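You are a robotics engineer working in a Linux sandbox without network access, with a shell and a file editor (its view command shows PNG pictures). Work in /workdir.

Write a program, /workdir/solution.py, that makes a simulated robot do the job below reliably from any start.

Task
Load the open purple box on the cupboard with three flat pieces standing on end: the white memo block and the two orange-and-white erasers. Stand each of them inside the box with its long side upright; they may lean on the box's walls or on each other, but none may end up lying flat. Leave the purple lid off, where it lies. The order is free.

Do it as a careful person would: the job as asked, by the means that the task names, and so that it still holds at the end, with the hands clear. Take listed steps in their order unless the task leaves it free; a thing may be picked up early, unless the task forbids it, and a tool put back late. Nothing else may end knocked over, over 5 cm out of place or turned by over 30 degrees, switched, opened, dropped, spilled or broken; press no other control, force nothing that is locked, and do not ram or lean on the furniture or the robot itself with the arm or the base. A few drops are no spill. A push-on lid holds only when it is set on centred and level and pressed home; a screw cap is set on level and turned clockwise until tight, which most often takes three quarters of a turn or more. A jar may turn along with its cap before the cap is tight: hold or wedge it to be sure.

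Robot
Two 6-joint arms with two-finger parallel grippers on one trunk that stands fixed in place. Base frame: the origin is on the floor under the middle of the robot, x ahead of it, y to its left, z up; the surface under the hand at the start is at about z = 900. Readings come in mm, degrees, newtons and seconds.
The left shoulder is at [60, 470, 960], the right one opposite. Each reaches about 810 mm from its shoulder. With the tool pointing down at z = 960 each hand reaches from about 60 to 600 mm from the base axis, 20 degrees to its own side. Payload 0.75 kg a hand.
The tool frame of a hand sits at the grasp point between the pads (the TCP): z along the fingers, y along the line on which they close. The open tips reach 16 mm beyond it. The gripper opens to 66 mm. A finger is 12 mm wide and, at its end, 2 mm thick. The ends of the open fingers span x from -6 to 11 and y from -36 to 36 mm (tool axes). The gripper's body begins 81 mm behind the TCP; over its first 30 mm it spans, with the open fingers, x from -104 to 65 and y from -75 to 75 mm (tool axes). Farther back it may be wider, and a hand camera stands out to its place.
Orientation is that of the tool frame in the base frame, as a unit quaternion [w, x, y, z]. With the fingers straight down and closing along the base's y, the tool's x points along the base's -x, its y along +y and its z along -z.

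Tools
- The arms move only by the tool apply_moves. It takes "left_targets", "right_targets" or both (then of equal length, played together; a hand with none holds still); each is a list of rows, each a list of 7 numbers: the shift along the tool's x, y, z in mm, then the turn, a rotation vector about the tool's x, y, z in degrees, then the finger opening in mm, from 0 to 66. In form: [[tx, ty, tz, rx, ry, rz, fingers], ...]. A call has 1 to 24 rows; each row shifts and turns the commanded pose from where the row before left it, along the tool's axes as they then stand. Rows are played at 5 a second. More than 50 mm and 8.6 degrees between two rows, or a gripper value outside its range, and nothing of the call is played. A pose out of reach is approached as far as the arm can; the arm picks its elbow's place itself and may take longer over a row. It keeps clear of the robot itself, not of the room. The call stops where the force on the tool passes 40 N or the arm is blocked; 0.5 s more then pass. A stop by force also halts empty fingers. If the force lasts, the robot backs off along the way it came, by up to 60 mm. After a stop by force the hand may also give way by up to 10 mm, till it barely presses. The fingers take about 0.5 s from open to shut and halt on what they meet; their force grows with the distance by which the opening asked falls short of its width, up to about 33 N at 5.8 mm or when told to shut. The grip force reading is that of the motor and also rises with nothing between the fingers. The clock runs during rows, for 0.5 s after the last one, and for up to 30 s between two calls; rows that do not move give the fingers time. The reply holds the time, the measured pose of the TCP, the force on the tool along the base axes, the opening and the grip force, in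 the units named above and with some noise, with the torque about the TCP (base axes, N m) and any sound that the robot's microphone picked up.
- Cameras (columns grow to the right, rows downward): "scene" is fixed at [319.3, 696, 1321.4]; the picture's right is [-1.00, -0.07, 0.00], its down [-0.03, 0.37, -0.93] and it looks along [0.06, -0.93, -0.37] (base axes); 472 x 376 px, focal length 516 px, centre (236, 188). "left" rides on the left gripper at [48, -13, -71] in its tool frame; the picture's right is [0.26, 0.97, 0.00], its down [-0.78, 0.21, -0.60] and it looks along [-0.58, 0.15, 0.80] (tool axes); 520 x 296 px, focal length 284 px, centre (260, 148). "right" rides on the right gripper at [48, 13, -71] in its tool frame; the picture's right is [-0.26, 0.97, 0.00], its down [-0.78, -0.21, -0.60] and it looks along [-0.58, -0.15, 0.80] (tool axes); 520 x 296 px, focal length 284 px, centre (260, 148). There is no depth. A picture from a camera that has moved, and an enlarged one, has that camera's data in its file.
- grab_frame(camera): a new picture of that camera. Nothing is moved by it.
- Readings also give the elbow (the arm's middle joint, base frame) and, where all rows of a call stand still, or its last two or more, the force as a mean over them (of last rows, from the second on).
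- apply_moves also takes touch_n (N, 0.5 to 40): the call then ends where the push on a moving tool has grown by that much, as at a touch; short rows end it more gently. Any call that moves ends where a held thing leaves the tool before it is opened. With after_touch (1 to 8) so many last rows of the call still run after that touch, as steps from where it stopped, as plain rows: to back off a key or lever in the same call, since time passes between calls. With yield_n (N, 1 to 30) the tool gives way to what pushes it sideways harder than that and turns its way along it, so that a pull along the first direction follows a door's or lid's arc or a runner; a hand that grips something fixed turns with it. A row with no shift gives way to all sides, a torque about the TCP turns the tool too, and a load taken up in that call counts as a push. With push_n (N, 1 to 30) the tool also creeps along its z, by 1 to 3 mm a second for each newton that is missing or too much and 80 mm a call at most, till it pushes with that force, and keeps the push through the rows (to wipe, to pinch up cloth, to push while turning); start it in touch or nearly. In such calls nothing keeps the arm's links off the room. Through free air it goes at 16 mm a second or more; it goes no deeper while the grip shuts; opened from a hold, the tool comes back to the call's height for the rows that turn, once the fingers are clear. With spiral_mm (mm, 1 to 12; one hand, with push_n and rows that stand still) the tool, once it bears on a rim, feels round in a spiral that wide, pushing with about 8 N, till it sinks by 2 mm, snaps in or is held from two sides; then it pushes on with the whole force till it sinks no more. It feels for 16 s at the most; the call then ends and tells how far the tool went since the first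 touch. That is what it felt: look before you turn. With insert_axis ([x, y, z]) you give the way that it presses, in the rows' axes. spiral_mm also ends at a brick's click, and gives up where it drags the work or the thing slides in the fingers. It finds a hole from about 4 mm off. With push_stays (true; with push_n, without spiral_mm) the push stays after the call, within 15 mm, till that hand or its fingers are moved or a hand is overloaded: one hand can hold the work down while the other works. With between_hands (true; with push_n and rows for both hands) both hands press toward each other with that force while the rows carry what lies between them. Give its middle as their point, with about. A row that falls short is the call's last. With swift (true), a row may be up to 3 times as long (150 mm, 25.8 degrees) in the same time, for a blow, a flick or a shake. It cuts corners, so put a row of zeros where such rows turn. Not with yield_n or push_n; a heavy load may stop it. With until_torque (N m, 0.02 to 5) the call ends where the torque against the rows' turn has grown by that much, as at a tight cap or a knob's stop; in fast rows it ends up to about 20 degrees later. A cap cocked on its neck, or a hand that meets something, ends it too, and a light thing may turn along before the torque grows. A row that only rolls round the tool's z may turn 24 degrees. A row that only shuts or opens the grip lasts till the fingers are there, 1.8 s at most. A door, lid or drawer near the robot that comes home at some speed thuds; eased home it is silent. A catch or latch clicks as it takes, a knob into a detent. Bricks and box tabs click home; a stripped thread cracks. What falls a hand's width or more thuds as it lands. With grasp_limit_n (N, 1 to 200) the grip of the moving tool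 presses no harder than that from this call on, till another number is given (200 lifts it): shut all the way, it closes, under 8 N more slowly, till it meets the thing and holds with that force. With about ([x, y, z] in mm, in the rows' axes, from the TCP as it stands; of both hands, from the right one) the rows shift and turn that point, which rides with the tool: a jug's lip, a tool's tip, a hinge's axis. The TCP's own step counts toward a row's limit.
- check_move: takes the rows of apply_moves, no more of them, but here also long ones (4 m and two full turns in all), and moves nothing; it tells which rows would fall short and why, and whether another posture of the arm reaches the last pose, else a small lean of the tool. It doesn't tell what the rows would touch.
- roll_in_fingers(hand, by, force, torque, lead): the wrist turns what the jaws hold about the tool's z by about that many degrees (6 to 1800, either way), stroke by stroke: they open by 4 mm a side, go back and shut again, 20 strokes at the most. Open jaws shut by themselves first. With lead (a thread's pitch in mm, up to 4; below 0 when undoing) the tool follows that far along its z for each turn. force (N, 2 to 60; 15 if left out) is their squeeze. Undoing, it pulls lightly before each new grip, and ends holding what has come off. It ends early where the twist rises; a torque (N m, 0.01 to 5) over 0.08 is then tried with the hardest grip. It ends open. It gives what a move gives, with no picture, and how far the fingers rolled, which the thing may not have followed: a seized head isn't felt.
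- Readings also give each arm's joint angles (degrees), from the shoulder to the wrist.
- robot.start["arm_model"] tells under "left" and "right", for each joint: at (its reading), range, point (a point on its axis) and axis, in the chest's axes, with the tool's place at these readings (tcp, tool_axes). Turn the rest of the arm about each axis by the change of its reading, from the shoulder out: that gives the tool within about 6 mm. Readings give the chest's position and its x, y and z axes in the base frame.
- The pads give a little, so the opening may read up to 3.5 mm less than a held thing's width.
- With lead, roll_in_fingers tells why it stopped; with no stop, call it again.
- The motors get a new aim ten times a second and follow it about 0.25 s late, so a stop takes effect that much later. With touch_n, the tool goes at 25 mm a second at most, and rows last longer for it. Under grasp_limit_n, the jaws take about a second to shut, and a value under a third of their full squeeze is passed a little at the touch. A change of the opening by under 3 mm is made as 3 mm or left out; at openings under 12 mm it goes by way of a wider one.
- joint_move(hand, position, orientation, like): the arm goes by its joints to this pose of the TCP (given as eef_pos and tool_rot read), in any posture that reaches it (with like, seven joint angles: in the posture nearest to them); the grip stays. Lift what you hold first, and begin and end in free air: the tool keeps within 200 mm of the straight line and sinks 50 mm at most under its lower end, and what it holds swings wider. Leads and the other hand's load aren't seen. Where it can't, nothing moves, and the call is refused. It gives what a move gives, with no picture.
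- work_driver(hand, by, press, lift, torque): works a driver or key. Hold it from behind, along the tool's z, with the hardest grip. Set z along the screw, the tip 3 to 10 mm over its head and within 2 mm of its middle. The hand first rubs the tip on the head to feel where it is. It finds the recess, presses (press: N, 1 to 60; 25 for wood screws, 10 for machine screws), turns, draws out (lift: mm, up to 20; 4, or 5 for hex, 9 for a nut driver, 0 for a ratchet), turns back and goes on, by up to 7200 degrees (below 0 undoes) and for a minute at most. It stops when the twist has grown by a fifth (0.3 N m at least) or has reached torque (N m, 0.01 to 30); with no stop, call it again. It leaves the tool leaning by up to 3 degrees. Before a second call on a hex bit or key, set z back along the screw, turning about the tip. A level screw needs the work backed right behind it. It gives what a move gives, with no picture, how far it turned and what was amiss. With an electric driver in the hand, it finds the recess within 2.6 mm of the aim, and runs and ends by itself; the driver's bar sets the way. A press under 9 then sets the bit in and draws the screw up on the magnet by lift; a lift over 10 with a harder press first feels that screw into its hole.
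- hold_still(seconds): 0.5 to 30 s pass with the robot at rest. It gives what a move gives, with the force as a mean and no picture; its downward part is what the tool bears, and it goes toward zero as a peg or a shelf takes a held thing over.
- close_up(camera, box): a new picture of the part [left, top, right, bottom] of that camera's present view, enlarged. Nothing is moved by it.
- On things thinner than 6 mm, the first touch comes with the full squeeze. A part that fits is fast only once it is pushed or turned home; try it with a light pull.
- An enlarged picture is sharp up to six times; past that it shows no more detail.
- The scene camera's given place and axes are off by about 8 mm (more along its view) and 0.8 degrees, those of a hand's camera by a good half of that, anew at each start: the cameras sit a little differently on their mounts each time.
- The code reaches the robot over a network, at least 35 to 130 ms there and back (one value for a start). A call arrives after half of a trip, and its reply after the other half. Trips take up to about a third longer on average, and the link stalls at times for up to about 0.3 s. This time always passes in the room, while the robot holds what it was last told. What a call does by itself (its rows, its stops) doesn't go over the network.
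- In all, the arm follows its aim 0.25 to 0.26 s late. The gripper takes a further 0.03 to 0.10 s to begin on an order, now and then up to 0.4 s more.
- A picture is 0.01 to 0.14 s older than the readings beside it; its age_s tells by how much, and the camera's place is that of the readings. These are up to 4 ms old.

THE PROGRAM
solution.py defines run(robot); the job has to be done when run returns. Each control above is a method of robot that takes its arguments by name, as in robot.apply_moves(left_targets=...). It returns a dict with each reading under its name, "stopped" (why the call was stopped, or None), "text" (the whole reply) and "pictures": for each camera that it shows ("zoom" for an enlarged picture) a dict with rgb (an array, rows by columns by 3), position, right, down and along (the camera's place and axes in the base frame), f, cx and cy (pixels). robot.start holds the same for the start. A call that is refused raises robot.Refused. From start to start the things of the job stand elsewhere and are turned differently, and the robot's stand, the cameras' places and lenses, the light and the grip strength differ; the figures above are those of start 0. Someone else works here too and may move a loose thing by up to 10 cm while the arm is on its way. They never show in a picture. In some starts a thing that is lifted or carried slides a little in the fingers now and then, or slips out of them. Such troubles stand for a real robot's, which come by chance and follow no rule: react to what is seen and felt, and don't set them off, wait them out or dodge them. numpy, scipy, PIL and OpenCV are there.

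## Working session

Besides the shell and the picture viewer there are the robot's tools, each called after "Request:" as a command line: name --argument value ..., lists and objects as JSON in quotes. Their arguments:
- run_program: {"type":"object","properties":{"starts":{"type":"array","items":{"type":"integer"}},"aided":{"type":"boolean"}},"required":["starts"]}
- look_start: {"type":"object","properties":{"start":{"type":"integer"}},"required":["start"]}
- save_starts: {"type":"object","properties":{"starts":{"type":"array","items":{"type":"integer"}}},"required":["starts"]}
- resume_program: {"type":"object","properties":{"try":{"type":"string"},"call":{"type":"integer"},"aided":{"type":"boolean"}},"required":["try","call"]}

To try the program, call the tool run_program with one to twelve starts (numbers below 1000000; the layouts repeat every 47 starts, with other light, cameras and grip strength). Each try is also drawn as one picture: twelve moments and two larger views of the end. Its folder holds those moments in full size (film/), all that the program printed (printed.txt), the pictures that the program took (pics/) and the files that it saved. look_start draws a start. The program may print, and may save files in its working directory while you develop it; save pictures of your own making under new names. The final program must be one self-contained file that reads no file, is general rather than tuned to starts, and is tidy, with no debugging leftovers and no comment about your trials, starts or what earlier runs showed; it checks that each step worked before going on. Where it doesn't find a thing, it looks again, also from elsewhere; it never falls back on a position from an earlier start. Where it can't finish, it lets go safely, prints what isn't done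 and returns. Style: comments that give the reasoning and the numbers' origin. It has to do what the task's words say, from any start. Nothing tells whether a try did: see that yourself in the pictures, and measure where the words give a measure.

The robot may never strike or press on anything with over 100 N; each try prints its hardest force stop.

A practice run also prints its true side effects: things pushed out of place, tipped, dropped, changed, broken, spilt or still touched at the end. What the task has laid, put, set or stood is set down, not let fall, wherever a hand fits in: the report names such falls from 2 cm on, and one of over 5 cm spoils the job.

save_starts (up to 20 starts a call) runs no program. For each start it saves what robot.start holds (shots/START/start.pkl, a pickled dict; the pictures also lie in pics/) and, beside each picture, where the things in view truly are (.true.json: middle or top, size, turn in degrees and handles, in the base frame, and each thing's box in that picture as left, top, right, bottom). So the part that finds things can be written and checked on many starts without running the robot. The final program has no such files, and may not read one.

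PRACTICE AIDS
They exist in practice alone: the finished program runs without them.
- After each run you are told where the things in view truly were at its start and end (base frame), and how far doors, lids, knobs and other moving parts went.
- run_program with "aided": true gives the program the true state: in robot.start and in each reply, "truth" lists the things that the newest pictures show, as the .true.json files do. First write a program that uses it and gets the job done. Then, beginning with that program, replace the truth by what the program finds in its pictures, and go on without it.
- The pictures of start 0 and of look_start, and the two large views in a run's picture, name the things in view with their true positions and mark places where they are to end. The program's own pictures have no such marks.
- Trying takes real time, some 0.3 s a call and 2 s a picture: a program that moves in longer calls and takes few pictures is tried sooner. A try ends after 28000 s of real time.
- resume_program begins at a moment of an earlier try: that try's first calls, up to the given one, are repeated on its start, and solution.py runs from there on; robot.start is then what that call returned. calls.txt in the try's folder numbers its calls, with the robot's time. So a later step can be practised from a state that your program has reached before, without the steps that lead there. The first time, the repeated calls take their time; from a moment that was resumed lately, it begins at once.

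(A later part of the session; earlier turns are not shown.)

```bash
cd /workdir; cat src/c_vision.py
```

```text
# ------------------------------------------------------------------------------------- vision

def camera_frame(shot):
    """The camera's pose as the robot reports it (x right, y down, z along the view)."""
    left, _, right = np.linalg.svd(np.array([shot["right"], shot["down"], shot["along"]]).T)
    return pose(left @ right, shot["position"])


def sample(image, pixels):
    return cv2.remap(image, pixels[..., 0].astype(np.float32), pixels[..., 1].astype(np.float32),
                     cv2.INTER_LINEAR, borderMode=cv2.BORDER_REPLICATE)


def fill_hull(mask, pixels, value=1):
    hull = cv2.convexHull(np.clip(pixels, -9000, 9000).astype(np.float32))
    cv2.fillConvexPoly(mask, np.round(hull * 8).astype(np.int32), value, shift=3)


def chroma(rgb):
    """Red and blue against green, as logarithms, which shadows hardly change; and brightness."""
    smooth = cv2.GaussianBlur(rgb, (0, 0), .8)
    logs = np.log(smooth + 4)
    return logs[..., 0] - logs[..., 1], logs[..., 2] - logs[..., 1], smooth.max(2)


class Picture:
    """A picture with a map (0 to 1) for each colour of the job, and of what is hidden."""

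    WOOD = np.array([.16, -.33])    # chroma of the cupboard under neutral light

    def __init__(self, shot, cast=None):
        self.rgb = shot["rgb"].astype(np.float32)
        self.focal = shot["f"]
        self.centre = np.array([shot["cx"], shot["cy"]]) - .5
        self.hidden = np.zeros(self.rgb.shape[:2], np.float32)
        self.joints = self.camera = None      # the arm's joints and the camera's pose, set by the arm
        red, blue, value = chroma(self.rgb)
        # The wood tells the camera's colour cast and exposure.
        wood = (red > .04) & (red < .33) & (blue < -.18) & (blue > -.55) & (value > 50)
        enough = wood.sum() > 2000
        if cast is None:
            cast = np.array([np.median(red[wood]), np.median(blue[wood])]) - self.WOOD if enough else np.zeros(2)
        self.cast = cast
        red, blue = red - cast[0], blue - cast[1]
        value = value / (np.median(value[wood]) if enough else 100)
        # White reads (-.06, -.02), orange (.65, -1.3), purple (.25, .38); shadowed white leans
        # halfway to the wood.  The fingers are under .4 of the wood's brightness.
        maps = dict(white=ramp(blue - red, -.5, -.2) * ramp(red + blue, .45, .2) * ramp(value, .15, .28),
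                    orange=ramp(red - blue, .75, 1.3) * ramp(red, .25, .45),
                    purple=ramp(red + blue, 0, .4) * ramp(blue, -.15, .1),
                    wood=ramp(red - blue, .2, .35) * ramp(red - blue, 1.1, .9) * ramp(red, .02, .08),
                    dark=ramp(value, .62, .38))
        maps["bright"] = maps["white"] * ramp(value, .55, .8)    # the memo's top, unlike grey things
        self.colour = {name: image.astype(np.float32) for name, image in maps.items()}

    def project(self, points):
        """Pixels of points given in the camera's frame."""
        return points[..., :2] / np.maximum(points[..., 2:], 1) * self.focal + self.centre

    def inside(self, pixels, margin=0):
        return ((pixels >= margin) & (pixels <= np.array(self.hidden.shape[::-1]) - 1 - margin)).all(-1)

    def shows(self, points):
        """The share of a convex solid's outline (camera's frame) that is in view and not hidden."""
        pixels = self.project(silhouette(self, points)[0])
        return (self.inside(pixels, 4) & (sample(self.hidden, pixels[None])[0] < .5)).mean()

    def lacks(self, colour, points):
        """Whether much of what is in view of a convex solid (camera's frame) is not of its colour."""
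        mask = np.zeros(self.hidden.shape, np.uint8)
        fill_hull(mask, self.project(points))
        shown = self.colour[colour][mask > self.hidden]
        return len(shown) > 1000 and shown.mean() < .7

    def hide(self, points, margin=2, window=None):
        """Marks what a convex solid (camera's frame) covers, but for a window in it."""
        mask = np.zeros(self.hidden.shape, np.uint8)
        fill_hull(mask, self.project(points))
        if window is not None:
            fill_hull(mask, self.project(window), 0)
        self.hidden = np.maximum(self.hidden, cv2.dilate(mask, np.ones((2 * margin + 1,) * 2, np.uint8)))


def along_edges(picture, starts, ends, inner):
    """Points every few pixels along edges (camera's frame), with the picture's normals that point
    away from the pixel inner."""
    first, last = picture.project(starts), picture.project(ends)
    lengths = np.linalg.norm(last - first, axis=1) + 1e-9
    normals = (last - first)[:, ::-1] * [1, -1] / lengths[:, None]
    normals *= np.sign(((first - inner) * normals).sum(1))[:, None]
    total = np.r_[0, np.cumsum(lengths)]
    marks = np.arange(1, total[-1], max(4, total[-1] / 600))
    edge = np.searchsorted(total, marks, "right") - 1
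    share = ((marks - total[edge]) / lengths[edge])[:, None]
    near, far = starts[edge], ends[edge]
    share = share / far[:, 2:] / ((1 - share) / near[:, 2:] + share / far[:, 2:])   # perspective
    return near + share * (far - near), normals[edge]


def silhouette(picture, points):
    pixels = picture.project(points)
    ring = points[cv2.convexHull(pixels.astype(np.float32), returnPoints=False).ravel()]
    return along_edges(picture, ring, np.roll(ring, -1, 0), pixels.mean(0))


def outlines(picture, kind, seen):
    """(colour, points, normals) of each outline that the thing shows at the pose seen."""
    points, normals = silhouette(picture, carry(seen, kind.hull))
    if kind.sleeve is None:
        return [(kind.colour, points, normals)]
    section, start, end = kind.sleeve
    along = carry(inverse(seen), points)[:, 0]
    bare = (along < start - .5) | (along > end + 1)
    found = [(kind.colour, points[bare], normals[bare])]
    # The sleeve's outline is the border of those of its faces that look towards the camera.
    count = len(section)
    rings = [carry(seen, np.c_[np.full(count, x), section]) for x in (start, end)]
    step = np.roll(section, -1, 0) - section
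    facing = ((inverse(seen)[1:3, 3] - section) * step[:, ::-1] * [1, -1]).sum(1) > 0
    faces, rims = np.flatnonzero(facing), np.flatnonzero(facing != np.roll(facing, 1))
    if len(faces):
        starts = np.vstack([rings[0][faces], rings[1][faces], rings[0][rims]])
        ends = np.vstack([rings[0][(faces + 1) % count], rings[1][(faces + 1) % count], rings[1][rims]])
        found.append(("orange", *along_edges(picture, starts, ends, picture.project(starts).mean(0))))
    return found


def find_edges(picture, colour, points, normals, reach):
    """Where the colour ends, within reach pixels along each normal.  Returns the places, which of
    them were found, and which could have been (in view and not hidden)."""
    pixels = picture.project(points)
    steps = np.arange(-reach - 3, reach + 4.)
    lines = pixels[:, None] + normals[:, None] * steps[:, None]
    at = np.arange(3, len(steps) - 3)

    def fall(profile):
        sums = np.cumsum(np.concatenate([0 * profile[:, :1], profile], 1), 1)
        return (sums[:, at] - sums[:, at - 3] - sums[:, at + 4] + sums[:, at + 1]) / 3

    # Plain contrast counts too where the colour goes on, as before the grey wall; and anywhere near
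    # the outline, since a shadowed face takes on the wood's hue.
    shade = sample(picture.colour[colour], lines)
    logs = np.log(sum(sample(picture.rgb, lines + aside * normals[:, None, ::-1] * [1, -1]) for aside in (-2, 0, 2)) + 24)
    change = np.linalg.norm(fall(logs), axis=2)
    drop = fall(shade) + .45 * np.maximum(ramp(change, .03, .16) * shade[:, -3:].mean(1, keepdims=True),
                                          ramp(change, .05, .25) * (reach <= 4))
    best = np.argmax(drop * (1 - .3 * (steps[at] / (reach + .1)) ** 2), 1)
    edges = pixels + normals * steps[at][best][:, None]
    # To a fraction of a pixel: how much of a short line across the edge has the inner colour.
    across = np.arange(-3.5, 3.6, .5)[:, None]
    for _ in range(2):
        line = sample(picture.rgb, edges[:, None] + normals[:, None] * across)
        outer = line[:, -3:].mean(1)
        contrast = line[:, :3].mean(1) - outer
        strength = (contrast ** 2).sum(1) + 1e-6
        share = np.clip(((line[:, 2:-2] - outer[:, None]) * contrast[:, None]).sum(2) / strength[:, None], -.2, 1.2)
        edges = edges + normals * np.clip((share.mean(1) - .5) * 5.5, -1.5, 1.5)[:, None]

    def in_view(places):
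        covered = sample(picture.hidden, places[:, None] + normals[:, None] * across[::7]).max(1)
        return picture.inside(places, 4) & (covered < .5)

    visible = in_view(pixels)
    return edges, visible & in_view(edges) & (drop[np.arange(len(best)), best] > .35) & (strength > 80), visible


# seen: the thing's pose in the camera's frame; weight: the inverse covariance of a change of it;
# match: the share of its visible outline that lies on an edge; shown: the share that is visible.
Fit = namedtuple("Fit", "seen weight match shown")


def fit_outline(picture, trace, guess, spread, reaches):
    """Moves the outlines trace(pose) onto the picture's edges, narrowing the search pass by pass.
    spread is the covariance of the guess.  Returns None if hardly any edge is found."""
    seen, prior = guess, np.linalg.inv(spread)
    for reach in reaches:
        parts = [(points, normals, *find_edges(picture, colour, points, normals, reach))
                 for colour, points, normals in trace(seen) if len(points)]
        if not parts:
            return None
        points, normals, edges, found, visible = (np.concatenate(column) for column in zip(*parts))
        if found.sum() < 8:
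            return None
        own, normals, edges = carry(inverse(seen), points[found]), normals[found], edges[found]
        for _ in range(3):
            points = carry(seen, own)
            miss = ((edges - picture.project(points)) * normals).sum(1)
            depth = points[:, 2:]
            slope = np.c_[normals, -(normals * points[:, :2]).sum(1) / depth[:, 0]] * picture.focal / depth
            slope = np.c_[slope, np.cross(points - seen[:3, 3], slope) * DEG]
            # An edge point is good to .3 px, but neighbours err alike: count twenty at the most.
            trust = min(1, 20 / len(miss)) / .3 ** 2 / (1 + (miss / max(.5, reach / 4)) ** 2)
            weight = slope.T @ (slope * trust[:, None])
            seen = nudged(seen, np.linalg.solve(weight + prior, slope.T @ (trust * miss) - prior @ difference(seen, guess)))
    # On an edge means within a pixel, or within the .3 mm to which the models are true.
    on_edge = np.abs(miss) < max(1, .3 * picture.focal / np.median(depth))
    return Fit(seen, weight, on_edge.sum() / visible.sum(), visible.mean())


def fit_thing(picture, kind, guess, spread, slack):
    """Fits a thing whose guessed outline may be up to slack mm off."""
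    first = np.clip(slack * picture.focal / guess[2, 3], 3, 40)
    reaches = np.round(np.geomspace(first, 2, 7)).astype(int)
    return fit_outline(picture, lambda seen: outlines(picture, kind, seen), guess, spread, [reaches[0], *reaches])


def fit_mount(picture, mount, opening):
    """The camera's pose in the tool frame, from where the fingertips are in its picture."""
    def trace(tool):
        for side in (-1, 1):
            points, normals = silhouette(picture, carry(tool, finger(side, opening)))
            tip = carry(inverse(tool), points)[:, 2] > -18      # farther back the wedge is not true
            yield "dark", points[tip], normals[tip]

    # The description gives about 4 mm and half a degree for the mount's error.
    fit = fit_outline(picture, trace, inverse(mount), np.diag([3, 3, 3, .5, .5, .5]) ** 2, (25, 20, 12, 8, 5, 3, 3, 2))
    return inverse(fit.seen) if fit and fit.match > .5 else None


class Overhead:
    """A picture redrawn on a level plane as seen from above, where a thing has one size everywhere."""

    def __init__(self, picture, height, low, high, cell):
        self.picture, self.height, self.low, self.cell = picture, height, np.array(low, float), cell
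        xs, ys = np.meshgrid(*(np.arange(a, b, cell) for a, b in zip(low, high)))
        points = carry(inverse(picture.camera), np.dstack([xs, ys, np.full(xs.shape, height)]))
        self.pixels = picture.project(points)
        self.known = (picture.inside(self.pixels) & (points[..., 2] > 20)
                      & (sample(picture.hidden, self.pixels) < .5))

    def colour(self, name, unknown):
        return np.where(self.known, sample(self.picture.colour[name], self.pixels), unknown).astype(np.float32)

    def cells(self, points):
        """Where points appear on the plane, looking from the camera."""
        eye = self.picture.camera[:3, 3]
        rays = points - eye
        return (eye[:2] + rays[:, :2] * (self.height - eye[2]) / np.minimum(rays[:, 2:], -1) - self.low) / self.cell

    def scores(self, kind, end, place):
        """How well the thing, looking as it would at place, fits each cell: (score, yaw) maps.
        The score is the share of its colours inside its outline less that just outside."""
        middle = self.cells(resting(kind, end, *place, 0)[None, :3, 3])[0]
        solids = [(self.colour("bright" if kind is MEMO and not end else kind.colour, .4), kind.hull)]
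        if kind.sleeve:
            section, first, last = kind.sleeve
            solids.append((self.colour("orange", .4), layers((section, first), (section, last))[:, [2, 0, 1]]))
        yaws, maps = np.arange(0, 90 if kind is BOX else kind.symmetry, 10), []
        for yaw in yaws:
            drawn = [self.cells(carry(resting(kind, end, *place, yaw), points)) - middle for _, points in solids]
            half = min(int(np.abs(drawn[0]).max()) + 4, 60)
            stencil = np.zeros((2 * half + 1,) * 2, np.uint8)
            for label, cells in enumerate(drawn, 1):
                fill_hull(stencil, cells + half, label)
            border = (cv2.dilate(stencil, np.ones((5, 5), np.uint8)) > 0) & (stencil == 0)
            border = border / max(border.sum(), 1)
            maps.append(sum(cv2.filter2D(colour, -1, (stencil == label) / np.count_nonzero(stencil) - border,
                                         borderType=cv2.BORDER_REPLICATE)
                            for label, (colour, _) in enumerate(solids, 1)))
        return np.max(maps, 0), yaws[np.argmax(maps, 0)]


def search(picture, kind, low, high, end=0):
    """Poses between the corners low and high where the thing may rest on the cupboard, best first."""
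    height, length = resting(kind, end, 0, 0, 0)[2, 3], kind.size[0]
    cell = length / 25
    plan = Overhead(picture, height, np.subtract(low, length), np.add(high, length), cell)
    if not plan.known.any():
        return []
    score, _ = plan.scores(kind, end, plan.low + np.argwhere(plan.known).mean(0)[::-1] * cell)
    found = []
    for _ in range(4):
        _, best, _, spot = cv2.minMaxLoc(score)
        if best < .25:
            break
        cv2.circle(score, spot, 12, -1, -1)
        # How much of its sides a thing shows depends on where it is, so score it again there.
        place = plan.low + np.array(spot) * cell
        near = Overhead(picture, height, place - 1.8 * length, place + 1.8 * length, cell)
        local, yaws = near.scores(kind, end, place)
        around = np.zeros(local.shape, np.uint8)
        cv2.circle(around, (len(local) // 2,) * 2, 10, 1, -1)
        _, best, _, spot = cv2.minMaxLoc(local, around)
        place = near.low + np.array(spot) * cell
        if best > .35 and all(np.linalg.norm(place - other[:2, 3]) > kind.size[1] for _, other in found):
            found.append((best, resting(kind, end, *place, yaws[spot[::-1]])))
    return [place for _, place in sorted(found, key=lambda entry: -entry[0])]


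class Chart:
    """Where the cupboard's top is bare wood, by the vote of several pictures."""

    CELL = 3

    def __init__(self, pictures):
        plans = [Overhead(picture, TABLE, *AREA, self.CELL) for picture in pictures]
        wood, views = sum(plan.colour("wood", 0) for plan in plans), sum(plan.known for plan in plans)
        self.bare = cv2.medianBlur((wood > .6 * np.maximum(views, 1)).astype(np.uint8), 5)

    def clear_under(self, piece):
        """The wood that a piece and its shadow hide is bare once it is gone."""
        corners = carry(piece.pose, cuboid(piece.kind.size + 24))
        fill_hull(self.bare, (corners[:, :2] - AREA[0]) / self.CELL)

    def refuges(self, place):
        """Shifts from place, the best first, to where a piece could fall without harm: it may
        tumble a hand's width, and should neither go over an edge nor land on anything."""
        _, labels = cv2.connectedComponents(self.bare)
        top = np.zeros_like(self.bare)
        if labels.any():
            fill_hull(top, np.argwhere(labels == np.bincount(labels[labels > 0]).argmax())[:, ::-1])
        shifts = np.array(list(itertools.product(range(-160, 161, 20), range(-160, 161, 20), [0])))
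        cells = (place + shifts)[None, :, :2] - AREA[0]
        inside, room = (sample(cv2.distanceTransform(mask, cv2.DIST_L2, 3), cells / self.CELL)[0] * self.CELL
                        for mask in (top, self.bare))
        worth = np.minimum(inside, 150) + np.minimum(room, 70) / 2 - np.linalg.norm(shifts, axis=1) / 4
        order = np.argsort(-worth)
        return shifts[order[:np.flatnonzero(~shifts[order].any(1))[0]]]      # those better than staying

    def is_bare(self, points):
        """Whether all under the hull of these points is."""
        cells = (points[:, :2] - AREA[0]) / self.CELL
        mask = np.zeros_like(self.bare)
        fill_hull(mask, cells)
        return (cells > 0).all() and (cells < self.bare.shape[::-1]).all() and self.bare[mask > 0].all()
```

```bash
cd /workdir; cat src/g_scout.py
```

```text
# ------------------------------------------------------------------ getting about and looking

# Hand poses over the cupboard as (x, y towards the arm's own side, tilt): the usual ones, and more.
OVERLOOKS = [(450, 210, 55), (450, 60, 55), (420, 60, 30), (420, 210, 30)]
MORE_OVERLOOKS = [(480, 0, 62), (480, 140, 62), (450, 280, 45), (380, 280, 25), (380, 140, 20), (380, 0, 20)]
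# What to look for, as (kind, the end that it stands on or 0): pieces lying, and as a fall may leave them.
LYING = [(MEMO, 0), (ERASER, 0), (ERASER_ON_EDGE, 0)]
UPENDED = [(MEMO, 1), (MEMO_ON_EDGE, 0), (ERASER, 1), (ERASER, -1)]
HIGH = TABLE + 265      # the fingertips pass over the books, which are 235 mm tall


def level_spread(picture, across, height, tilt, yaw):
    """Covariance, in the camera's axes, of a pose known to so many mm and degrees in the room's."""
    axes = both_blocks(picture.camera[:3, :3].T)
    return axes @ np.diag([across, across, height, tilt, tilt, yaw]) ** 2 @ axes.T


def convincing(fit, match, shown):
    return fit is not None and fit.match > match and fit.shown > shown


def berth(arm):
    """The room to leave round things in free air: a swinging arm sags by a centimetre or so, and
    until it is calibrated its hand may be 2 cm from where it reads."""
    return 25 if arm.calibrated else 45


def best_fit(fits):
    return max(fits, key=lambda fit: fit.match if fit else 0)


# A piece in the fingers: its pose in the tool frame, and the Pick by which it was taken.
Load = namedtuple("Load", "arm piece hold pick")


class Scout:
    """Moves the hands through free air, and keeps track of where things are."""

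    def __init__(self, robot):
        self.arms = [Arm(robot, "left"), Arm(robot, "right")]
        self.survey = Survey(self.arms)
        self.box, self.pieces, self.load, self.chart = None, [], None, None

    def things(self, but=None):
        """The box and the pieces that are at rest."""
        held = self.load and self.load.piece
        return [thing for thing in [self.box] + self.pieces if thing not in (None, but, held)]

    def standing(self):
        return [piece for piece in self.pieces if piece.standing]

    def load_of(self, arm):
        return self.load if self.load and self.load.arm is arm else None

    # getting about

    def travel(self, arm, target):
        """Swings to target, by way of higher poses where the direct swing would come too low."""
        if target is None or arm.solve(target) is None:
            raise Trouble(f"a pose is out of the {arm.name} arm's reach")
        load = self.load_of(arm)
        held = load and (load.piece.kind, load.hold)
        lowest = carry(load.hold, load.piece.kind.hull) if load else np.array([[0, 0, 20]])
        # A load stays above the rim of the box, which may not be where it was last seen.
        floor = TABLE + (BOX.size[2] + 15 if load else 30)

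        def clear(start, end):
            tools = [arm.tool(joints) for joints in np.linspace(start, end, 16)]
            return (min(carry(tool, lowest)[:, 2].min() for tool in tools) > floor
                    and clearance(tools, arm.opening, self.things(), held) > berth(arm))

        def raised(tool, height):
            high = arm.within_reach(shifted(tool, (0, 0, TABLE + height - tool[2, 3])), 28)
            return tool if high is None or tool[2, 3] > TABLE + height - 5 else high

        here = arm.tool()
        for height in (0, 160, 220, 280):
            first, last = raised(here, height), raised(target, height)
            if clear(arm.joints if first is here else arm.solve(first), arm.solve(last)):
                break
        if first is not here:
            arm.move(first, 30)
        (arm.swing if load else arm.jump)(arm.solve(last))
        if last is not target:
            arm.move(target, 30)

    def park(self, arm):
        """Before its own shoulder, high up and out of the other arm's way."""
        self.travel(arm, tool_pose((270, 380 * arm.side, HIGH), -20 * arm.side, 0))

    def bring(self, arm, target):
        """Takes one arm to work, after the other has made room."""
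        for other in self.arms:
            if other is not arm and other.tool()[1, 3] * other.side < 340:
                self.park(other)
        self.travel(arm, target)

    def working(self):
        """The calibrated arms, beginning with the one that is out over the cupboard."""
        return sorted((arm for arm in self.arms if arm.calibrated), key=lambda arm: arm.tool()[1, 3] * arm.side)

    def overlook(self, arm, x, y, tilt):
        """High over the cupboard, with the camera on top of the hand and looking down."""
        self.bring(arm, arm.within_reach(tool_pose((x, y * arm.side, HIGH), 0, tilt, 180)))

    def aimed(self, arm, target, aside, tilt, roll):
        """The nearest pose that shows target between the fingertips, the hand pointing aside from
        the line from the shoulder; None if it is out of reach."""
        frame = tool_pose((0, 0, 0), bearing(target - arm.shoulder) + aside, tilt, roll)
        camera = frame @ arm.mount
        beyond = max(thing.pose[1, 3] for thing in self.things()) + 200       # where the books may be
        for distance in range(210, 520, 15):
            tool = shifted(frame, target - carry(camera, np.array([0, -.1, 1]) * distance))
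            body = carry(tool, BODY)
            if (tool[2, 3] > TABLE + 125 and arm.solve(tool, 28) is not None
                    and clearance([tool], WIDE, self.things()) > berth(arm)
                    and (body[body[:, 1] > beyond, 2] > HIGH).all()):
                return tool
        return None

    # looking

    def view(self, arm, subject=None, whole=None, around=None):
        """A picture in which what is known to be in front of the subject is marked as hiding it."""
        picture, load = arm.picture(whole, around), self.load_of(arm)
        arm.hide_fingers(picture)
        if load and load.piece is subject:
            return picture
        if load:
            picture.hide(carry(inverse(arm.mount) @ load.hold, load.piece.kind.hull), 5)
        eye = inverse(picture.camera)
        for thing in self.things(subject) if arm.calibrated and subject else []:
            corners = carry(eye @ thing.pose, thing.kind.hull)
            nearer = np.linalg.norm((eye @ thing.pose)[:3, 3]) < np.linalg.norm((eye @ subject.pose)[:3, 3])
            if corners[:, 2].min() < 10 or not (nearer or lies_in(self.box, subject.pose)):
                continue
            if thing is self.box:
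                picture.hide(corners, window=corners[thing.kind.hull[:, 2] > 0])
            elif thing.standing:
                picture.hide(corners, 5)
        return picture

    def enlarged(self, arm, subject, whole, seen):
        return self.view(arm, subject, whole, whole.project(carry(seen, subject.kind.hull)))

    def measure(self, arm, whole, thing, guess, shown):
        """Fits a thing that rests on the cupboard near guess, in the whole view and then in an
        enlarged one, and takes it in.  At least the share shown of its outline must be in view."""
        height, tilt = (3, 1.5) if arm.calibrated else (15, 4)
        kind, spread = thing.kind, level_spread(whole, 20, height, tilt, 10)
        rough = fit_thing(whole, kind, inverse(whole.camera) @ guess, spread, 8)
        if not convincing(rough, .4, shown):
            return False
        close = self.enlarged(arm, thing, whole, rough.seen)
        # The box is 2 mm from square, which only an enlarged picture of most of it can tell.
        fit = best_fit(fit_thing(close, kind, rough.seen @ pose(rot_z(quarter)), spread, 3)
                       for quarter in ((0, 90) if kind is BOX and rough.shown > .6 else (0,)))
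        if not convincing(fit, .65 if arm.calibrated else .8, shown):
            return False
        place, before = close.camera @ fit.seen, thing.pose
        rise, slant = place[2, 3] - TABLE - kind.size[2] / 2, np.arccos(min(1, place[2, 2])) / DEG
        # Seen from above, the lid has the box's outline, but it lies 50 mm lower.
        level = (abs(rise) < 7 and slant < 6) if arm.calibrated else (abs(rise) < 25 and slant < 10)
        if level and (kind is BOX or not lies_in(self.box, place)):
            self.survey.add(arm, close, thing, fit)
        elif kind is not BOX and fit.match > .8 and -4 < carry(place, kind.hull)[:, 2].min() - TABLE < 18:
            thing.pose, thing.spot = place, None          # it stands on end, or rests on something flat
        else:
            return False
        if thing is self.box:
            skew = bearing(thing.pose[:, 0]) - bearing(before[:, 0])
            change = thing.pose @ pose(rot_z(wrapped(skew, 90) - skew)) @ inverse(before)
            for piece in self.standing():
                piece.pose = change @ piece.pose
        return True

    def look(self, arm, thing, shown=.45):
        """Looks for a thing where it was, and else as far round there as someone may have moved it."""
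        whole, place = self.view(arm, thing), thing.pose[:2, 3]
        if arm.calibrated and self.measure(arm, whole, thing, thing.pose, shown):
            return True
        guesses = search(whole, thing.kind, place - 130, place + 130)
        if not arm.calibrated and thing is not self.box:
            # Such an arm sees all things out of place, and could take one eraser for the other.
            guesses = [guess for guess in guesses if np.linalg.norm(guess[:2, 3] - place) < 35]
        return any(not self.known(thing.kind, guess, but=thing) and self.measure(arm, whole, thing, guess, max(shown, .35))
                   for guess in guesses)

    def find_box(self, arm):
        """Looks from high up for the box, which someone may have moved."""
        for view in OVERLOOKS + MORE_OVERLOOKS:
            self.overlook(arm, *view)
            if self.look(arm, self.box, shown=.3):
                return
        raise Trouble("the box is no longer to be seen")

    def known(self, kind, place, but=None):
        """Whether another thing of this name is known to be there."""
        return any(thing.kind.name == kind.name and np.linalg.norm((thing.pose - place)[:2, 3]) < 20
                   for thing in self.things(but))

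    def missing(self, kind):
        count = sum(thing.kind.name == kind.name for thing in [self.box] + self.pieces if thing)
        return count < (2 if kind.name == ERASER.name else 1)

    def discover(self, arm, wanted):
        """Takes in those of the wanted things that the camera shows and that are still missing."""
        picture = self.view(arm)
        for kind, end in wanted:
            for guess in search(picture, kind, *AREA, end) if self.missing(kind) else []:
                thing = Thing(kind, guess)
                if self.missing(kind) and not self.known(kind, guess) and self.measure(arm, picture, thing, guess, .7):
                    if kind is BOX:
                        self.box = thing
                    else:
                        self.pieces.append(thing)

    def sweep(self, arms, wanted, rounds=(OVERLOOKS, MORE_OVERLOOKS)):
        """Looks over the cupboard, from more and more places, until nothing wanted is missing."""
        def complete():
            return not any(self.missing(kind) for kind, _ in wanted)

        for views, arm in itertools.product(rounds, arms):
            for view in views:
                if not complete():
                    self.overlook(arm, *view)
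                    self.discover(arm, wanted)
        return complete()

    def make_chart(self):
        pictures = []
        for arm, view in itertools.product(self.working(), OVERLOOKS):
            self.overlook(arm, *view)
            picture = self.view(arm)
            for thing in self.things():
                picture.hide(carry(inverse(picture.camera) @ thing.pose, thing.kind.hull), 3)
            pictures.append(picture)
        self.chart = Chart(pictures)

    # calibrating

    def find_mount(self, arm):
        """The fingertips must show against something bright, so one picture is not trusted alone.
        If no two agree, the mount stays as the robot reports it."""
        mounts = []
        for view in ((400, 90, 35), (400, 10, 30), (450, 150, 25), (360, 50, 35), (480, 60, 30)):
            self.overlook(arm, *view)
            mount = fit_mount(arm.picture(), arm.reported_mount, arm.width)
            if mount is not None and any(np.abs(difference(mount, other)).max() < .7 for other in mounts):
                arm.mount = mount
                return
            mounts += [] if mount is None else [mount]

    def calibrate(self, arm):
        """Looks from postures (aside, tilt, roll) like those of the work to come: at the box, which
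        is large and like nothing else, or at a piece if the arm gets much nearer to that."""
        good = 0
        for posture in [(20, 50, 180), (-25, 55, 180), (-45, 35, 180), (45, 35, 180), (0, 5, 0), (45, 10, 0),
                        (-45, 10, 0), (15, 65, 180), (-20, 20, 0), (25, 25, 0), (-12, 40, 180), (0, 60, 180)]:
            views = [(self.aimed(arm, thing.pose[:3, 3], *posture), thing) for thing in self.things()]
            views = [(np.linalg.norm((tool - thing.pose)[:3, 3]) - (thing is self.box) * (120 if good else 400), tool, thing)
                     for tool, thing in views if tool is not None]
            if views and good < 7:
                _, tool, thing = min(views, key=lambda view: view[0])
                self.bring(arm, tool)
                good += self.look(arm, thing)
        arm.calibrated = good >= 3
        for piece in self.pieces:       # the survey has shifted with what it has learnt
            if piece.spot is not None:
                piece.pose = lying(piece.kind, *self.survey.spots[piece.spot])

    def get_bearings(self):
        """Finds the box, calibrates the arms (first the one that is nearer to it) and charts the top."""
        for arm in self.arms:
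            # Straight up first: the hand may start among tall things.
            here = arm.tool()
            arm.move(arm.within_reach(shifted(here, (min(0, 290 - here[0, 3]), 0, max(0, HIGH - here[2, 3])))), 30)
        for arm in self.arms:
            self.park(arm)
        raw = [arm for arm in self.arms if not arm.calibrated]
        for arm in raw:
            self.find_mount(arm)
        if not self.sweep(self.arms[::-1], [(BOX, 0)]):
            raise Trouble("the box is nowhere to be seen")
        for arm in sorted(raw, key=lambda arm: np.linalg.norm(self.box.pose[:3, 3] - arm.shoulder)):
            self.calibrate(arm)
            self.sweep([arm] * arm.calibrated, LYING, [OVERLOOKS])
        if not self.working():
            raise Trouble("the cameras do not make out the box")
        self.make_chart()
```

```bash
cd /workdir; cat src/h_job.py
```

```text
# ----------------------------------------------------------------------------------- handling

GRIP = 28       # N; firm, since the pieces are pinched far from their middle
DETOUR = 3      # the cost of handling a piece twice: as much as an elbow that is 24 degrees too straight
PINCH = np.array([4, 0, 12])      # the middle of the pinched patch, in the tool frame


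class Job(Scout):

    def look_again(self, arm, piece):
        """From close by; a piece that is gone from there is forgotten, so that it is searched for."""
        before = piece.pose
        if not self.look(arm, piece, shown=.3):
            self.pieces.remove(piece)
            raise Trouble(f"the {piece.kind.name} is no longer where it was")
        if np.linalg.norm((piece.pose - before)[:2, 3]) > 15:
            raise Trouble(f"the {piece.kind.name} is not quite where it was")

    def is_held(self):
        return abs(self.load.arm.width - self.load.piece.kind.size[1]) < 4

    def check_hold(self):
        """Feels that the piece is still there, and measures how it sits in the fingers.
        Returns whether the picture showed that clearly."""
        arm, piece, hold, _ = self.load
        kind = piece.kind
        if not self.is_held():
            raise Trouble(f"the {kind.name} is not in the fingers")
        # Between the pads it can slide along x and z, and turn about y.
        axes = both_blocks(arm.mount[:3, :3].T)
        spread = axes @ np.diag([4, 1, 4, 1, 6, 1]) ** 2 @ axes.T
        whole = self.view(arm, piece)
        close = self.enlarged(arm, piece, whole, inverse(arm.mount) @ hold)
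        best, before = .68, inverse(arm.mount) @ hold
        for angle, slack in [(0, 1), (0, 4), (0, 10), (12, 6), (-12, 6), (25, 6), (-25, 6)]:
            guess = inverse(arm.mount) @ pose(rot_y(angle), PINCH - rot_y(angle) @ PINCH) @ hold
            rough = fit_thing(whole, kind, guess, spread, slack)
            fit = rough and fit_thing(close, kind, rough.seen, spread, min(slack, 2))
            if convincing(fit, best, .4):
                # A large slide is the less likely reading of a picture, so it has to fit all the better.
                worth = fit.match - np.abs(difference(fit.seen, before)).max() / 100
                if worth > best:
                    best, self.load = worth, self.load._replace(hold=arm.mount @ fit.seen)
            if best > .88:
                break
        return self.load.hold is not hold

    def hoist(self, plan):
        """Tool poses that take the held piece from just over its place up to carrying height.
        It is kept low until it is away from the cupboard's edges, in case it slips."""
        arm, piece, hold, _ = self.load
        start = arm.within_reach(shifted(plan.over, (0, 0, 20)), 12)

        def room(way):
            return clearance(way, piece.kind.size[1], self.things(), (piece.kind, hold))

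        for shift in [] if start is None else self.chart.refuges((start @ hold)[:3, 3]):
            low, high = shifted(start, shift), shifted(start, shift + (0, 0, 80))
            near, far = way_through(plan.over, start, low), way_through(shifted(start, shift / 2), low, high)
            if (all(arm.solve(tool, 10) is not None for tool in near + far)
                    and arm.solve(high, 25) is not None and room(near) > 3 and room(far) > 15):
                return [start, low, high]
        return [plan.lifted]

    def pick(self, piece, plan):
        """Takes the piece up, aiming afresh from each picture on the way to it."""
        arm, kind = plan.arm, piece.kind

        def aimed_afresh():
            fresh = plan_pick(arm, kind, piece.pose, plan.end, plan.tilt, self.things(piece), margin=0)
            if fresh is None:
                raise Trouble(f"the {kind.name} can't be taken as planned")
            return fresh

        arm.failed.append(plan.grasp)
        self.bring(arm, plan.look)
        arm.grip(open_for(kind))
        self.look_again(arm, piece)
        plan = aimed_afresh()
        arm.move(plan.over, 8)
        arm.settle(plan.over, 3, 6)
        self.look_again(arm, piece)
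        plan = aimed_afresh()
        arm.move(plan.grasp, 6, free=False)
        for _ in range(2):
            if not arm.settle(plan.grasp, 2, 1.5):
                raise Trouble(f"the fingers do not get round the {kind.name}")
            self.look_again(arm, piece)
            plan = aimed_afresh()
            if np.linalg.norm((arm.tool() - plan.grasp)[:3, 3]) < 3:
                break
        arm.grip(0, grasp_limit_n=GRIP)
        # The pads centre the piece and turn it square to them.
        place = carry(inverse(arm.tool()), piece.pose[:3, 3]) * (1, 0, 1)
        hold = pose(grasp_frame(kind, plan.end, plan.tilt)[:3, :3].T, place)
        self.load, piece.spot = Load(arm, piece, hold, plan), None
        self.check_hold()
        grasp = arm.failed.pop()
        self.chart.clear_under(piece)
        arm.move(plan.over, 8)
        for tool in self.hoist(plan):
            arm.move(tool)
        if not self.check_hold():
            arm.failed.append(grasp)
            raise Trouble(f"the {kind.name} does not sit in the fingers as it was taken")

    def foot_at(self, tool):
        """The height of the held piece's lowest point with the hand at this pose."""
        return carry(tool @ self.load.hold, self.load.piece.kind.hull)[:, 2].min()

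    def lower(self, start, down):
        """From start until the piece rests, which should be at down.  Returns False, with the hand
        back at start, if something stops it short of that."""
        arm, way, ground = self.load.arm, difference(start, down), self.foot_at(down)
        # In stages, so that the hand presses but little on anything that is in its way.
        for height in np.linspace(way[2], 10, int(way[2] / 25) + 2)[1:]:
            halt = nudged(down, way * height / way[2])
            arm.move(halt, 6, free=False)
            if height > 10 and arm.tool()[2, 3] > halt[2, 3] + 10:
                break
        else:
            arm.settle(halt, 2, 8)
            # Dropped by even a few mm, a piece on end may bounce over, so it is let go while it is
            # pressed down with some 6 N: the arm yields by 1 mm a newton.
            for _ in range(4):
                before = arm.tool()[2, 3]
                arm.move(shifted(down, (0, 0, before - down[2, 3] - 6)), 3, free=False)
                if before - arm.tool()[2, 3] < 1.5:
                    break
            # The hold is known to 5 mm in height; a piece that touches earlier must have slid.
            if self.foot_at(arm.tool()) > ground + 7:
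                self.check_hold()
            if self.foot_at(arm.tool()) < ground + 8:
                return True
        arm.move(start, 8)
        return False

    def let_go(self, opening):
        arm, piece, hold, _ = self.load
        piece.pose, self.load = arm.tool() @ hold, None
        arm.grip(opening)

    def lay(self, plan):
        """Lays the held piece flat on the cupboard, going the way of a Pick backwards."""
        arm, piece = self.load[:2]
        way = self.hoist(plan)[::-1] + [plan.over, plan.grasp]
        self.travel(arm, way[0])
        self.check_hold()
        sag = max(0, TABLE - self.foot_at(plan.grasp))
        *way, over, down = (arm.within_reach(shifted(tool, (0, 0, sag)), 4) for tool in way[1:])
        for tool in way + [over]:
            arm.move(tool)
        if not self.lower(over, down):
            raise Trouble(f"something is under the {piece.kind.name}")
        self.let_go(open_for(piece.kind))
        arm.move(over, 8)
        self.rise(arm)
        self.look_after(arm, piece, plan.look)

    def look_after(self, arm, piece, tool):
        """Sees where a piece has got to; if it is not there, it is forgotten and searched for."""
        arm.grip(WIDE)
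        self.travel(arm, arm.within_reach(tool))
        piece.pose = lying(piece.kind, *piece.pose[:2, 3], bearing(piece.pose[:, 0]))
        if not self.look(arm, piece):
            self.pieces.remove(piece)

    def draw(self, piece, plan):
        """Slides a piece along the cupboard with the fingertips."""
        arm, planned = plan.arm, piece.pose
        arm.failed.append(plan.start)
        self.bring(arm, plan.look)
        self.look_again(arm, piece)
        before = piece.pose
        look, over, start, finish, clear, place = (shifted(each, (before - planned)[:3, 3]) for each in plan[2:8])
        arm.grip(plan.opening)
        arm.move(over, 8)
        arm.settle(over, 2, 3)
        piece.pose, piece.spot = place, None
        arm.move(start, 4, free=False)
        arm.move(finish, 5, free=False)
        arm.move(arm.within_reach(clear, 8), 10)
        self.look_after(arm, piece, shifted(look, (place - before)[:3, 3]))
        if np.linalg.norm((piece.pose - before)[:2, 3]) < 8:
            raise Trouble(f"the {piece.kind.name} does not slide")

    def vantage(self, arm, ready):
        """A pose near ready from which the camera sees the box past the fingers and their load."""
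        picture, axes = self.view(arm), rot_z(bearing(ready[:, 2]))

        def worth(tool):
            shown = picture.shows(carry(inverse(tool @ arm.mount) @ self.box.pose, BOX.hull))
            return min(shown, .6) - np.linalg.norm((tool - ready)[:3, 3]) / 700

        shifts = itertools.product((0, -30, -60), (0, -45, 45, -90, 90), (0, 40))
        tools = (arm.within_reach(shifted(ready, axes @ shift)) for shift in shifts)
        return max((tool for tool in tools if tool is not None), key=worth)

    def sees_box(self, arm):
        """Close to it the hand may hide the box's outline; its colour still tells that it is there."""
        if self.look(arm, self.box, shown=.2):
            return True
        picture = self.view(arm, self.box)
        return not picture.lacks("purple", carry(inverse(picture.camera) @ self.box.pose, BOX.hull))

    def aim_into_box(self):
        """Brings the held piece over the box, until neither has shifted since the way in was planned."""
        arm, piece, _, pick = self.load
        kind = piece.kind

        def updated(plan, before):
            """The plan for the same place in the box as it is now seen, or None if that won't do."""
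            shift = (self.box.pose - before)[:3, 3]
            if np.linalg.norm(shift) > 10 or abs(wrapped(bearing(self.box.pose[:, 0]) - bearing(before[:, 0]), 90)) > 4:
                return None
            stand = plan.stand._replace(place=shifted(plan.stand.place, shift))
            return plan_put(arm, kind, self.load.hold, stand, self.things(), margin=0)

        for _ in range(5):
            plan = best_put(arm, kind, self.load.hold, stands(kind, pick.end, self.box, self.standing()), self.things())
            if plan is None:
                break
            self.travel(arm, self.vantage(arm, plan.ready))
            before, measured = self.box.pose, self.check_hold()
            if not self.look(arm, self.box, shown=.2):
                self.find_box(arm)
            plan = updated(plan, before)
            if plan is None:
                continue
            self.travel(arm, plan.ready)
            arm.move(plan.entry)
            before, measured = self.box.pose, self.check_hold() or measured
            fresh = measured and self.sees_box(arm) and updated(plan, before)
            if fresh:
                return fresh
            arm.failed.append(plan.down)
            arm.move(plan.ready)
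            if not measured:
                break
        raise Trouble(f"there is no way into the box with the {kind.name} as it is held")

    def put(self):
        """Stands the held piece in the box."""
        arm, piece = self.load[:2]
        for _ in range(3):
            plan = self.aim_into_box()
            arm.failed.append(plan.down)
            arm.move(plan.entry, 8)
            arm.settle(plan.entry, 3, 6)
            if self.lower(plan.entry, plan.down):
                break
            arm.move(plan.ready)
        else:
            raise Trouble(f"the {piece.kind.name} does not go down into the box")
        arm.failed.pop()
        self.let_go(release_for(piece.kind))
        piece.pose, piece.standing = self.on_foot(piece), True
        early = (0, 0, max(0, arm.tool()[2, 3] - plan.down[2, 3]))
        arm.move(arm.within_reach(shifted(plan.off, early), 4), 4)
        arm.move(plan.entry, 10)
        arm.move(plan.ready, 20)
        arm.grip(WIDE)
        self.look(arm, self.box, shown=.25)
        if not self.seen_standing(arm, piece):
            self.inspect([piece])

    def box_floor(self):
        return self.box.pose[2, 3] - BOX.size[2] / 2 + BOX_FLOOR

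    def on_foot(self, piece):
        """Where a piece that is let go nearly upright comes to stand on the box's floor."""
        up = piece.pose[:3, 0] * np.sign(piece.pose[2, 0])
        foot = piece.pose[:3, 3] - up * piece.kind.size[0] / 2
        height = self.box_floor() + piece.kind.size[0] / 2
        return pose(turn(np.cross(up, (0, 0, 1)) / DEG) @ piece.pose[:3, :3], (*foot[:2], height))

    def seen_standing(self, arm, piece):
        """Whether the picture shows the piece upright in the box, near where it was left."""
        kind, whole = piece.kind, self.view(arm, piece)
        guess = inverse(whole.camera) @ piece.pose
        if whole.shows(carry(guess, kind.hull)) < .25:
            return False
        close = self.view(arm, piece, whole, whole.project(carry(guess, cuboid(kind.size + 16))))
        for lean, slack in ((1.5, 2), (1.5, 5), (1.5, 10), (8, 7)):       # it may also have tipped against something
            spread = level_spread(whole, 5, 2, lean, 8)
            rough = fit_thing(whole, kind, guess, spread, slack)
            fit = rough and fit_thing(close, kind, rough.seen, spread, 2)
            if convincing(fit, .6, .25):
                place = close.camera @ fit.seen
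                if abs(place[2, 0]) > np.cos(25 * DEG) and np.linalg.norm((place - piece.pose)[:3, 3]) < 15:
                    if fit.shown > .5:
                        piece.pose = shifted(place, (0, 0, self.box_floor() - carry(place, kind.hull)[:, 2].min()))
                    return True
        return False

    def seen_fallen(self, arm, piece):
        """Whether the picture shows the piece flat on the box's floor."""
        whole, middle = self.view(arm, piece), self.box.pose[:2, 3]
        for guess in search(whole, piece.kind, middle - 30, middle + 30):
            guess = shifted(guess, (0, 0, BOX_FLOOR))
            fit = fit_thing(whole, piece.kind, inverse(whole.camera) @ guess, level_spread(whole, 10, 1, 1, 10), 6)
            if lies_in(self.box, guess) and convincing(fit, .75, .6):
                piece.pose, piece.standing = whole.camera @ fit.seen, False
                return True
        return False

    def inspect(self, pieces):
        """Looks into the box from several sides until each of pieces has been seen in it.
        One that isn't is looked for elsewhere; returns those that are nowhere to be seen."""
        unseen = list(pieces)
        for arm, aside in itertools.product(self.working(), (0, 40, -40, 20, -20)):
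            # From as steeply above as the arm can reach.
            tools = (self.aimed(arm, self.box.pose[:3, 3], aside, tilt, 180) for tilt in range(35, 75, 5))
            tool = next((tool for tool in tools if tool is not None), None)
            if tool is not None and unseen:
                self.bring(arm, tool)
                if self.look(arm, self.box, shown=.25):
                    unseen = [piece for piece in unseen
                              if not (self.seen_standing(arm, piece) or self.seen_fallen(arm, piece))]
        if unseen:
            self.pieces = [piece for piece in self.pieces if piece not in unseen]
            self.sweep(self.working(), LYING, [OVERLOOKS])
            # What is not found lying anywhere is most likely hidden behind another piece.
            for piece in list(unseen):
                if self.missing(piece.kind):
                    self.pieces.append(piece)
                else:
                    unseen.remove(piece)
        return unseen

    def rise(self, arm):
        """Straight up, as far as the arm can, till the hand is clear of everything low."""
        here = arm.tool()
        high = arm.within_reach(shifted(here, (0, 0, TABLE + 160 - here[2, 3])), 12)
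        if high is not None and here[2, 3] < TABLE + 150:
            arm.move(high, 15)

    def recover(self):
        """After a trouble: what is still held goes back to where it lay, and the hands go up."""
        if self.load:
            arm, piece = self.load[:2]
            arm.rest()
            if self.is_held():
                self.rise(arm)
                self.lay(self.load.pick)
            else:
                self.pieces.remove(piece)
                self.load = None
                if arm.tool()[2, 3] < TABLE + 40:       # it may be pinched askew
                    arm.grip(max(open_for(piece.kind), min(WIDE, arm.width + 8)))
        for arm in self.arms:
            self.rise(arm)
            if arm.opening < WIDE:
                arm.grip(WIDE)

    def advance(self, waiting):
        """Takes one piece a step further: into the box if an arm can do that with one grasp."""
        stale = True
        # The erasers go first, to the far side, where the memo block before them fences them in.
        for _, group in itertools.groupby(sorted(waiting, key=lambda piece: piece.kind.name), lambda piece: piece.kind.name):
            options = [Options(self.working(), piece, self.box, self.things(piece)) for piece in group]
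            plans = [(each.direct(each.piece.pose), each.piece, 0) for each in options]
            if not any(plan and plan.cost < 2 * DETOUR for plan, _, _ in plans):
                if stale:
                    self.make_chart()
                    stale = False
                for each in options:
                    self.chart.clear_under(each.piece)
                    plans.append((each.relay(self.chart) or each.draw(self.chart), each.piece, DETOUR))
            plan, piece, _ = min(plans, key=lambda entry: entry[0].cost + entry[2] if entry[0] else np.inf)
            if isinstance(plan, Pick):
                self.pick(piece, plan)
                return self.put()
            if isinstance(plan, Relay):
                self.pick(piece, plan.pick)
                return self.lay(plan.lay)
            if isinstance(plan, Draw):
                return self.draw(piece, plan)
        self.pieces = self.standing()       # perhaps they are not quite as they were seen
        raise Trouble(f"neither arm can get at the {waiting[0].kind.name}")

    def step(self):
        """Does the next thing that is needed.  At the end returns what there is to report."""
        if self.chart is None:
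            self.get_bearings()
        complete = self.sweep(self.working(), LYING) or self.sweep(self.working(), UPENDED)
        waiting = [piece for piece in self.pieces if not piece.standing]
        for piece in waiting:
            # Only upright fingers get down between the walls, and with those the arms don't reach so far.
            if lies_in(self.box, piece.pose):
                return f"One {piece.kind.name} has fallen in the box, where the fingers can't get at it."
        if waiting:
            return self.advance(waiting)
        if not complete:
            raise Trouble("a piece is nowhere to be seen")
        unseen = self.inspect(self.pieces)
        if len(self.standing()) < 3:
            return None
        return "All three pieces were stood in the box." + "".join(
            f" The last look did not show one {piece.kind.name}." for piece in unseen)

    def do(self):
        report, troubles, upset = None, [], False
        for _ in range(60):
            try:
                if upset:
                    self.recover()
                    upset = False
                # Give up once the same thing has gone wrong six times, or too much has.
                if report or len(troubles) > 20 or any(troubles.count(each) > 5 for each in troubles):
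                    for arm in self.arms:
                        self.park(arm)
                    break
                report = self.step()
            except Trouble as trouble:
                print(f"Trouble: {trouble}.")
                troubles.append(str(trouble))
                upset = True
        left = [MEMO.name, ERASER.name, ERASER.name]
        for piece in self.standing():
            left.remove(piece.kind.name)
        if report:
            print(report)
        if left:
            print(f"Not done: not standing in the box: {', '.join(left)}.")


def run(robot):
    Job(robot).do()
```

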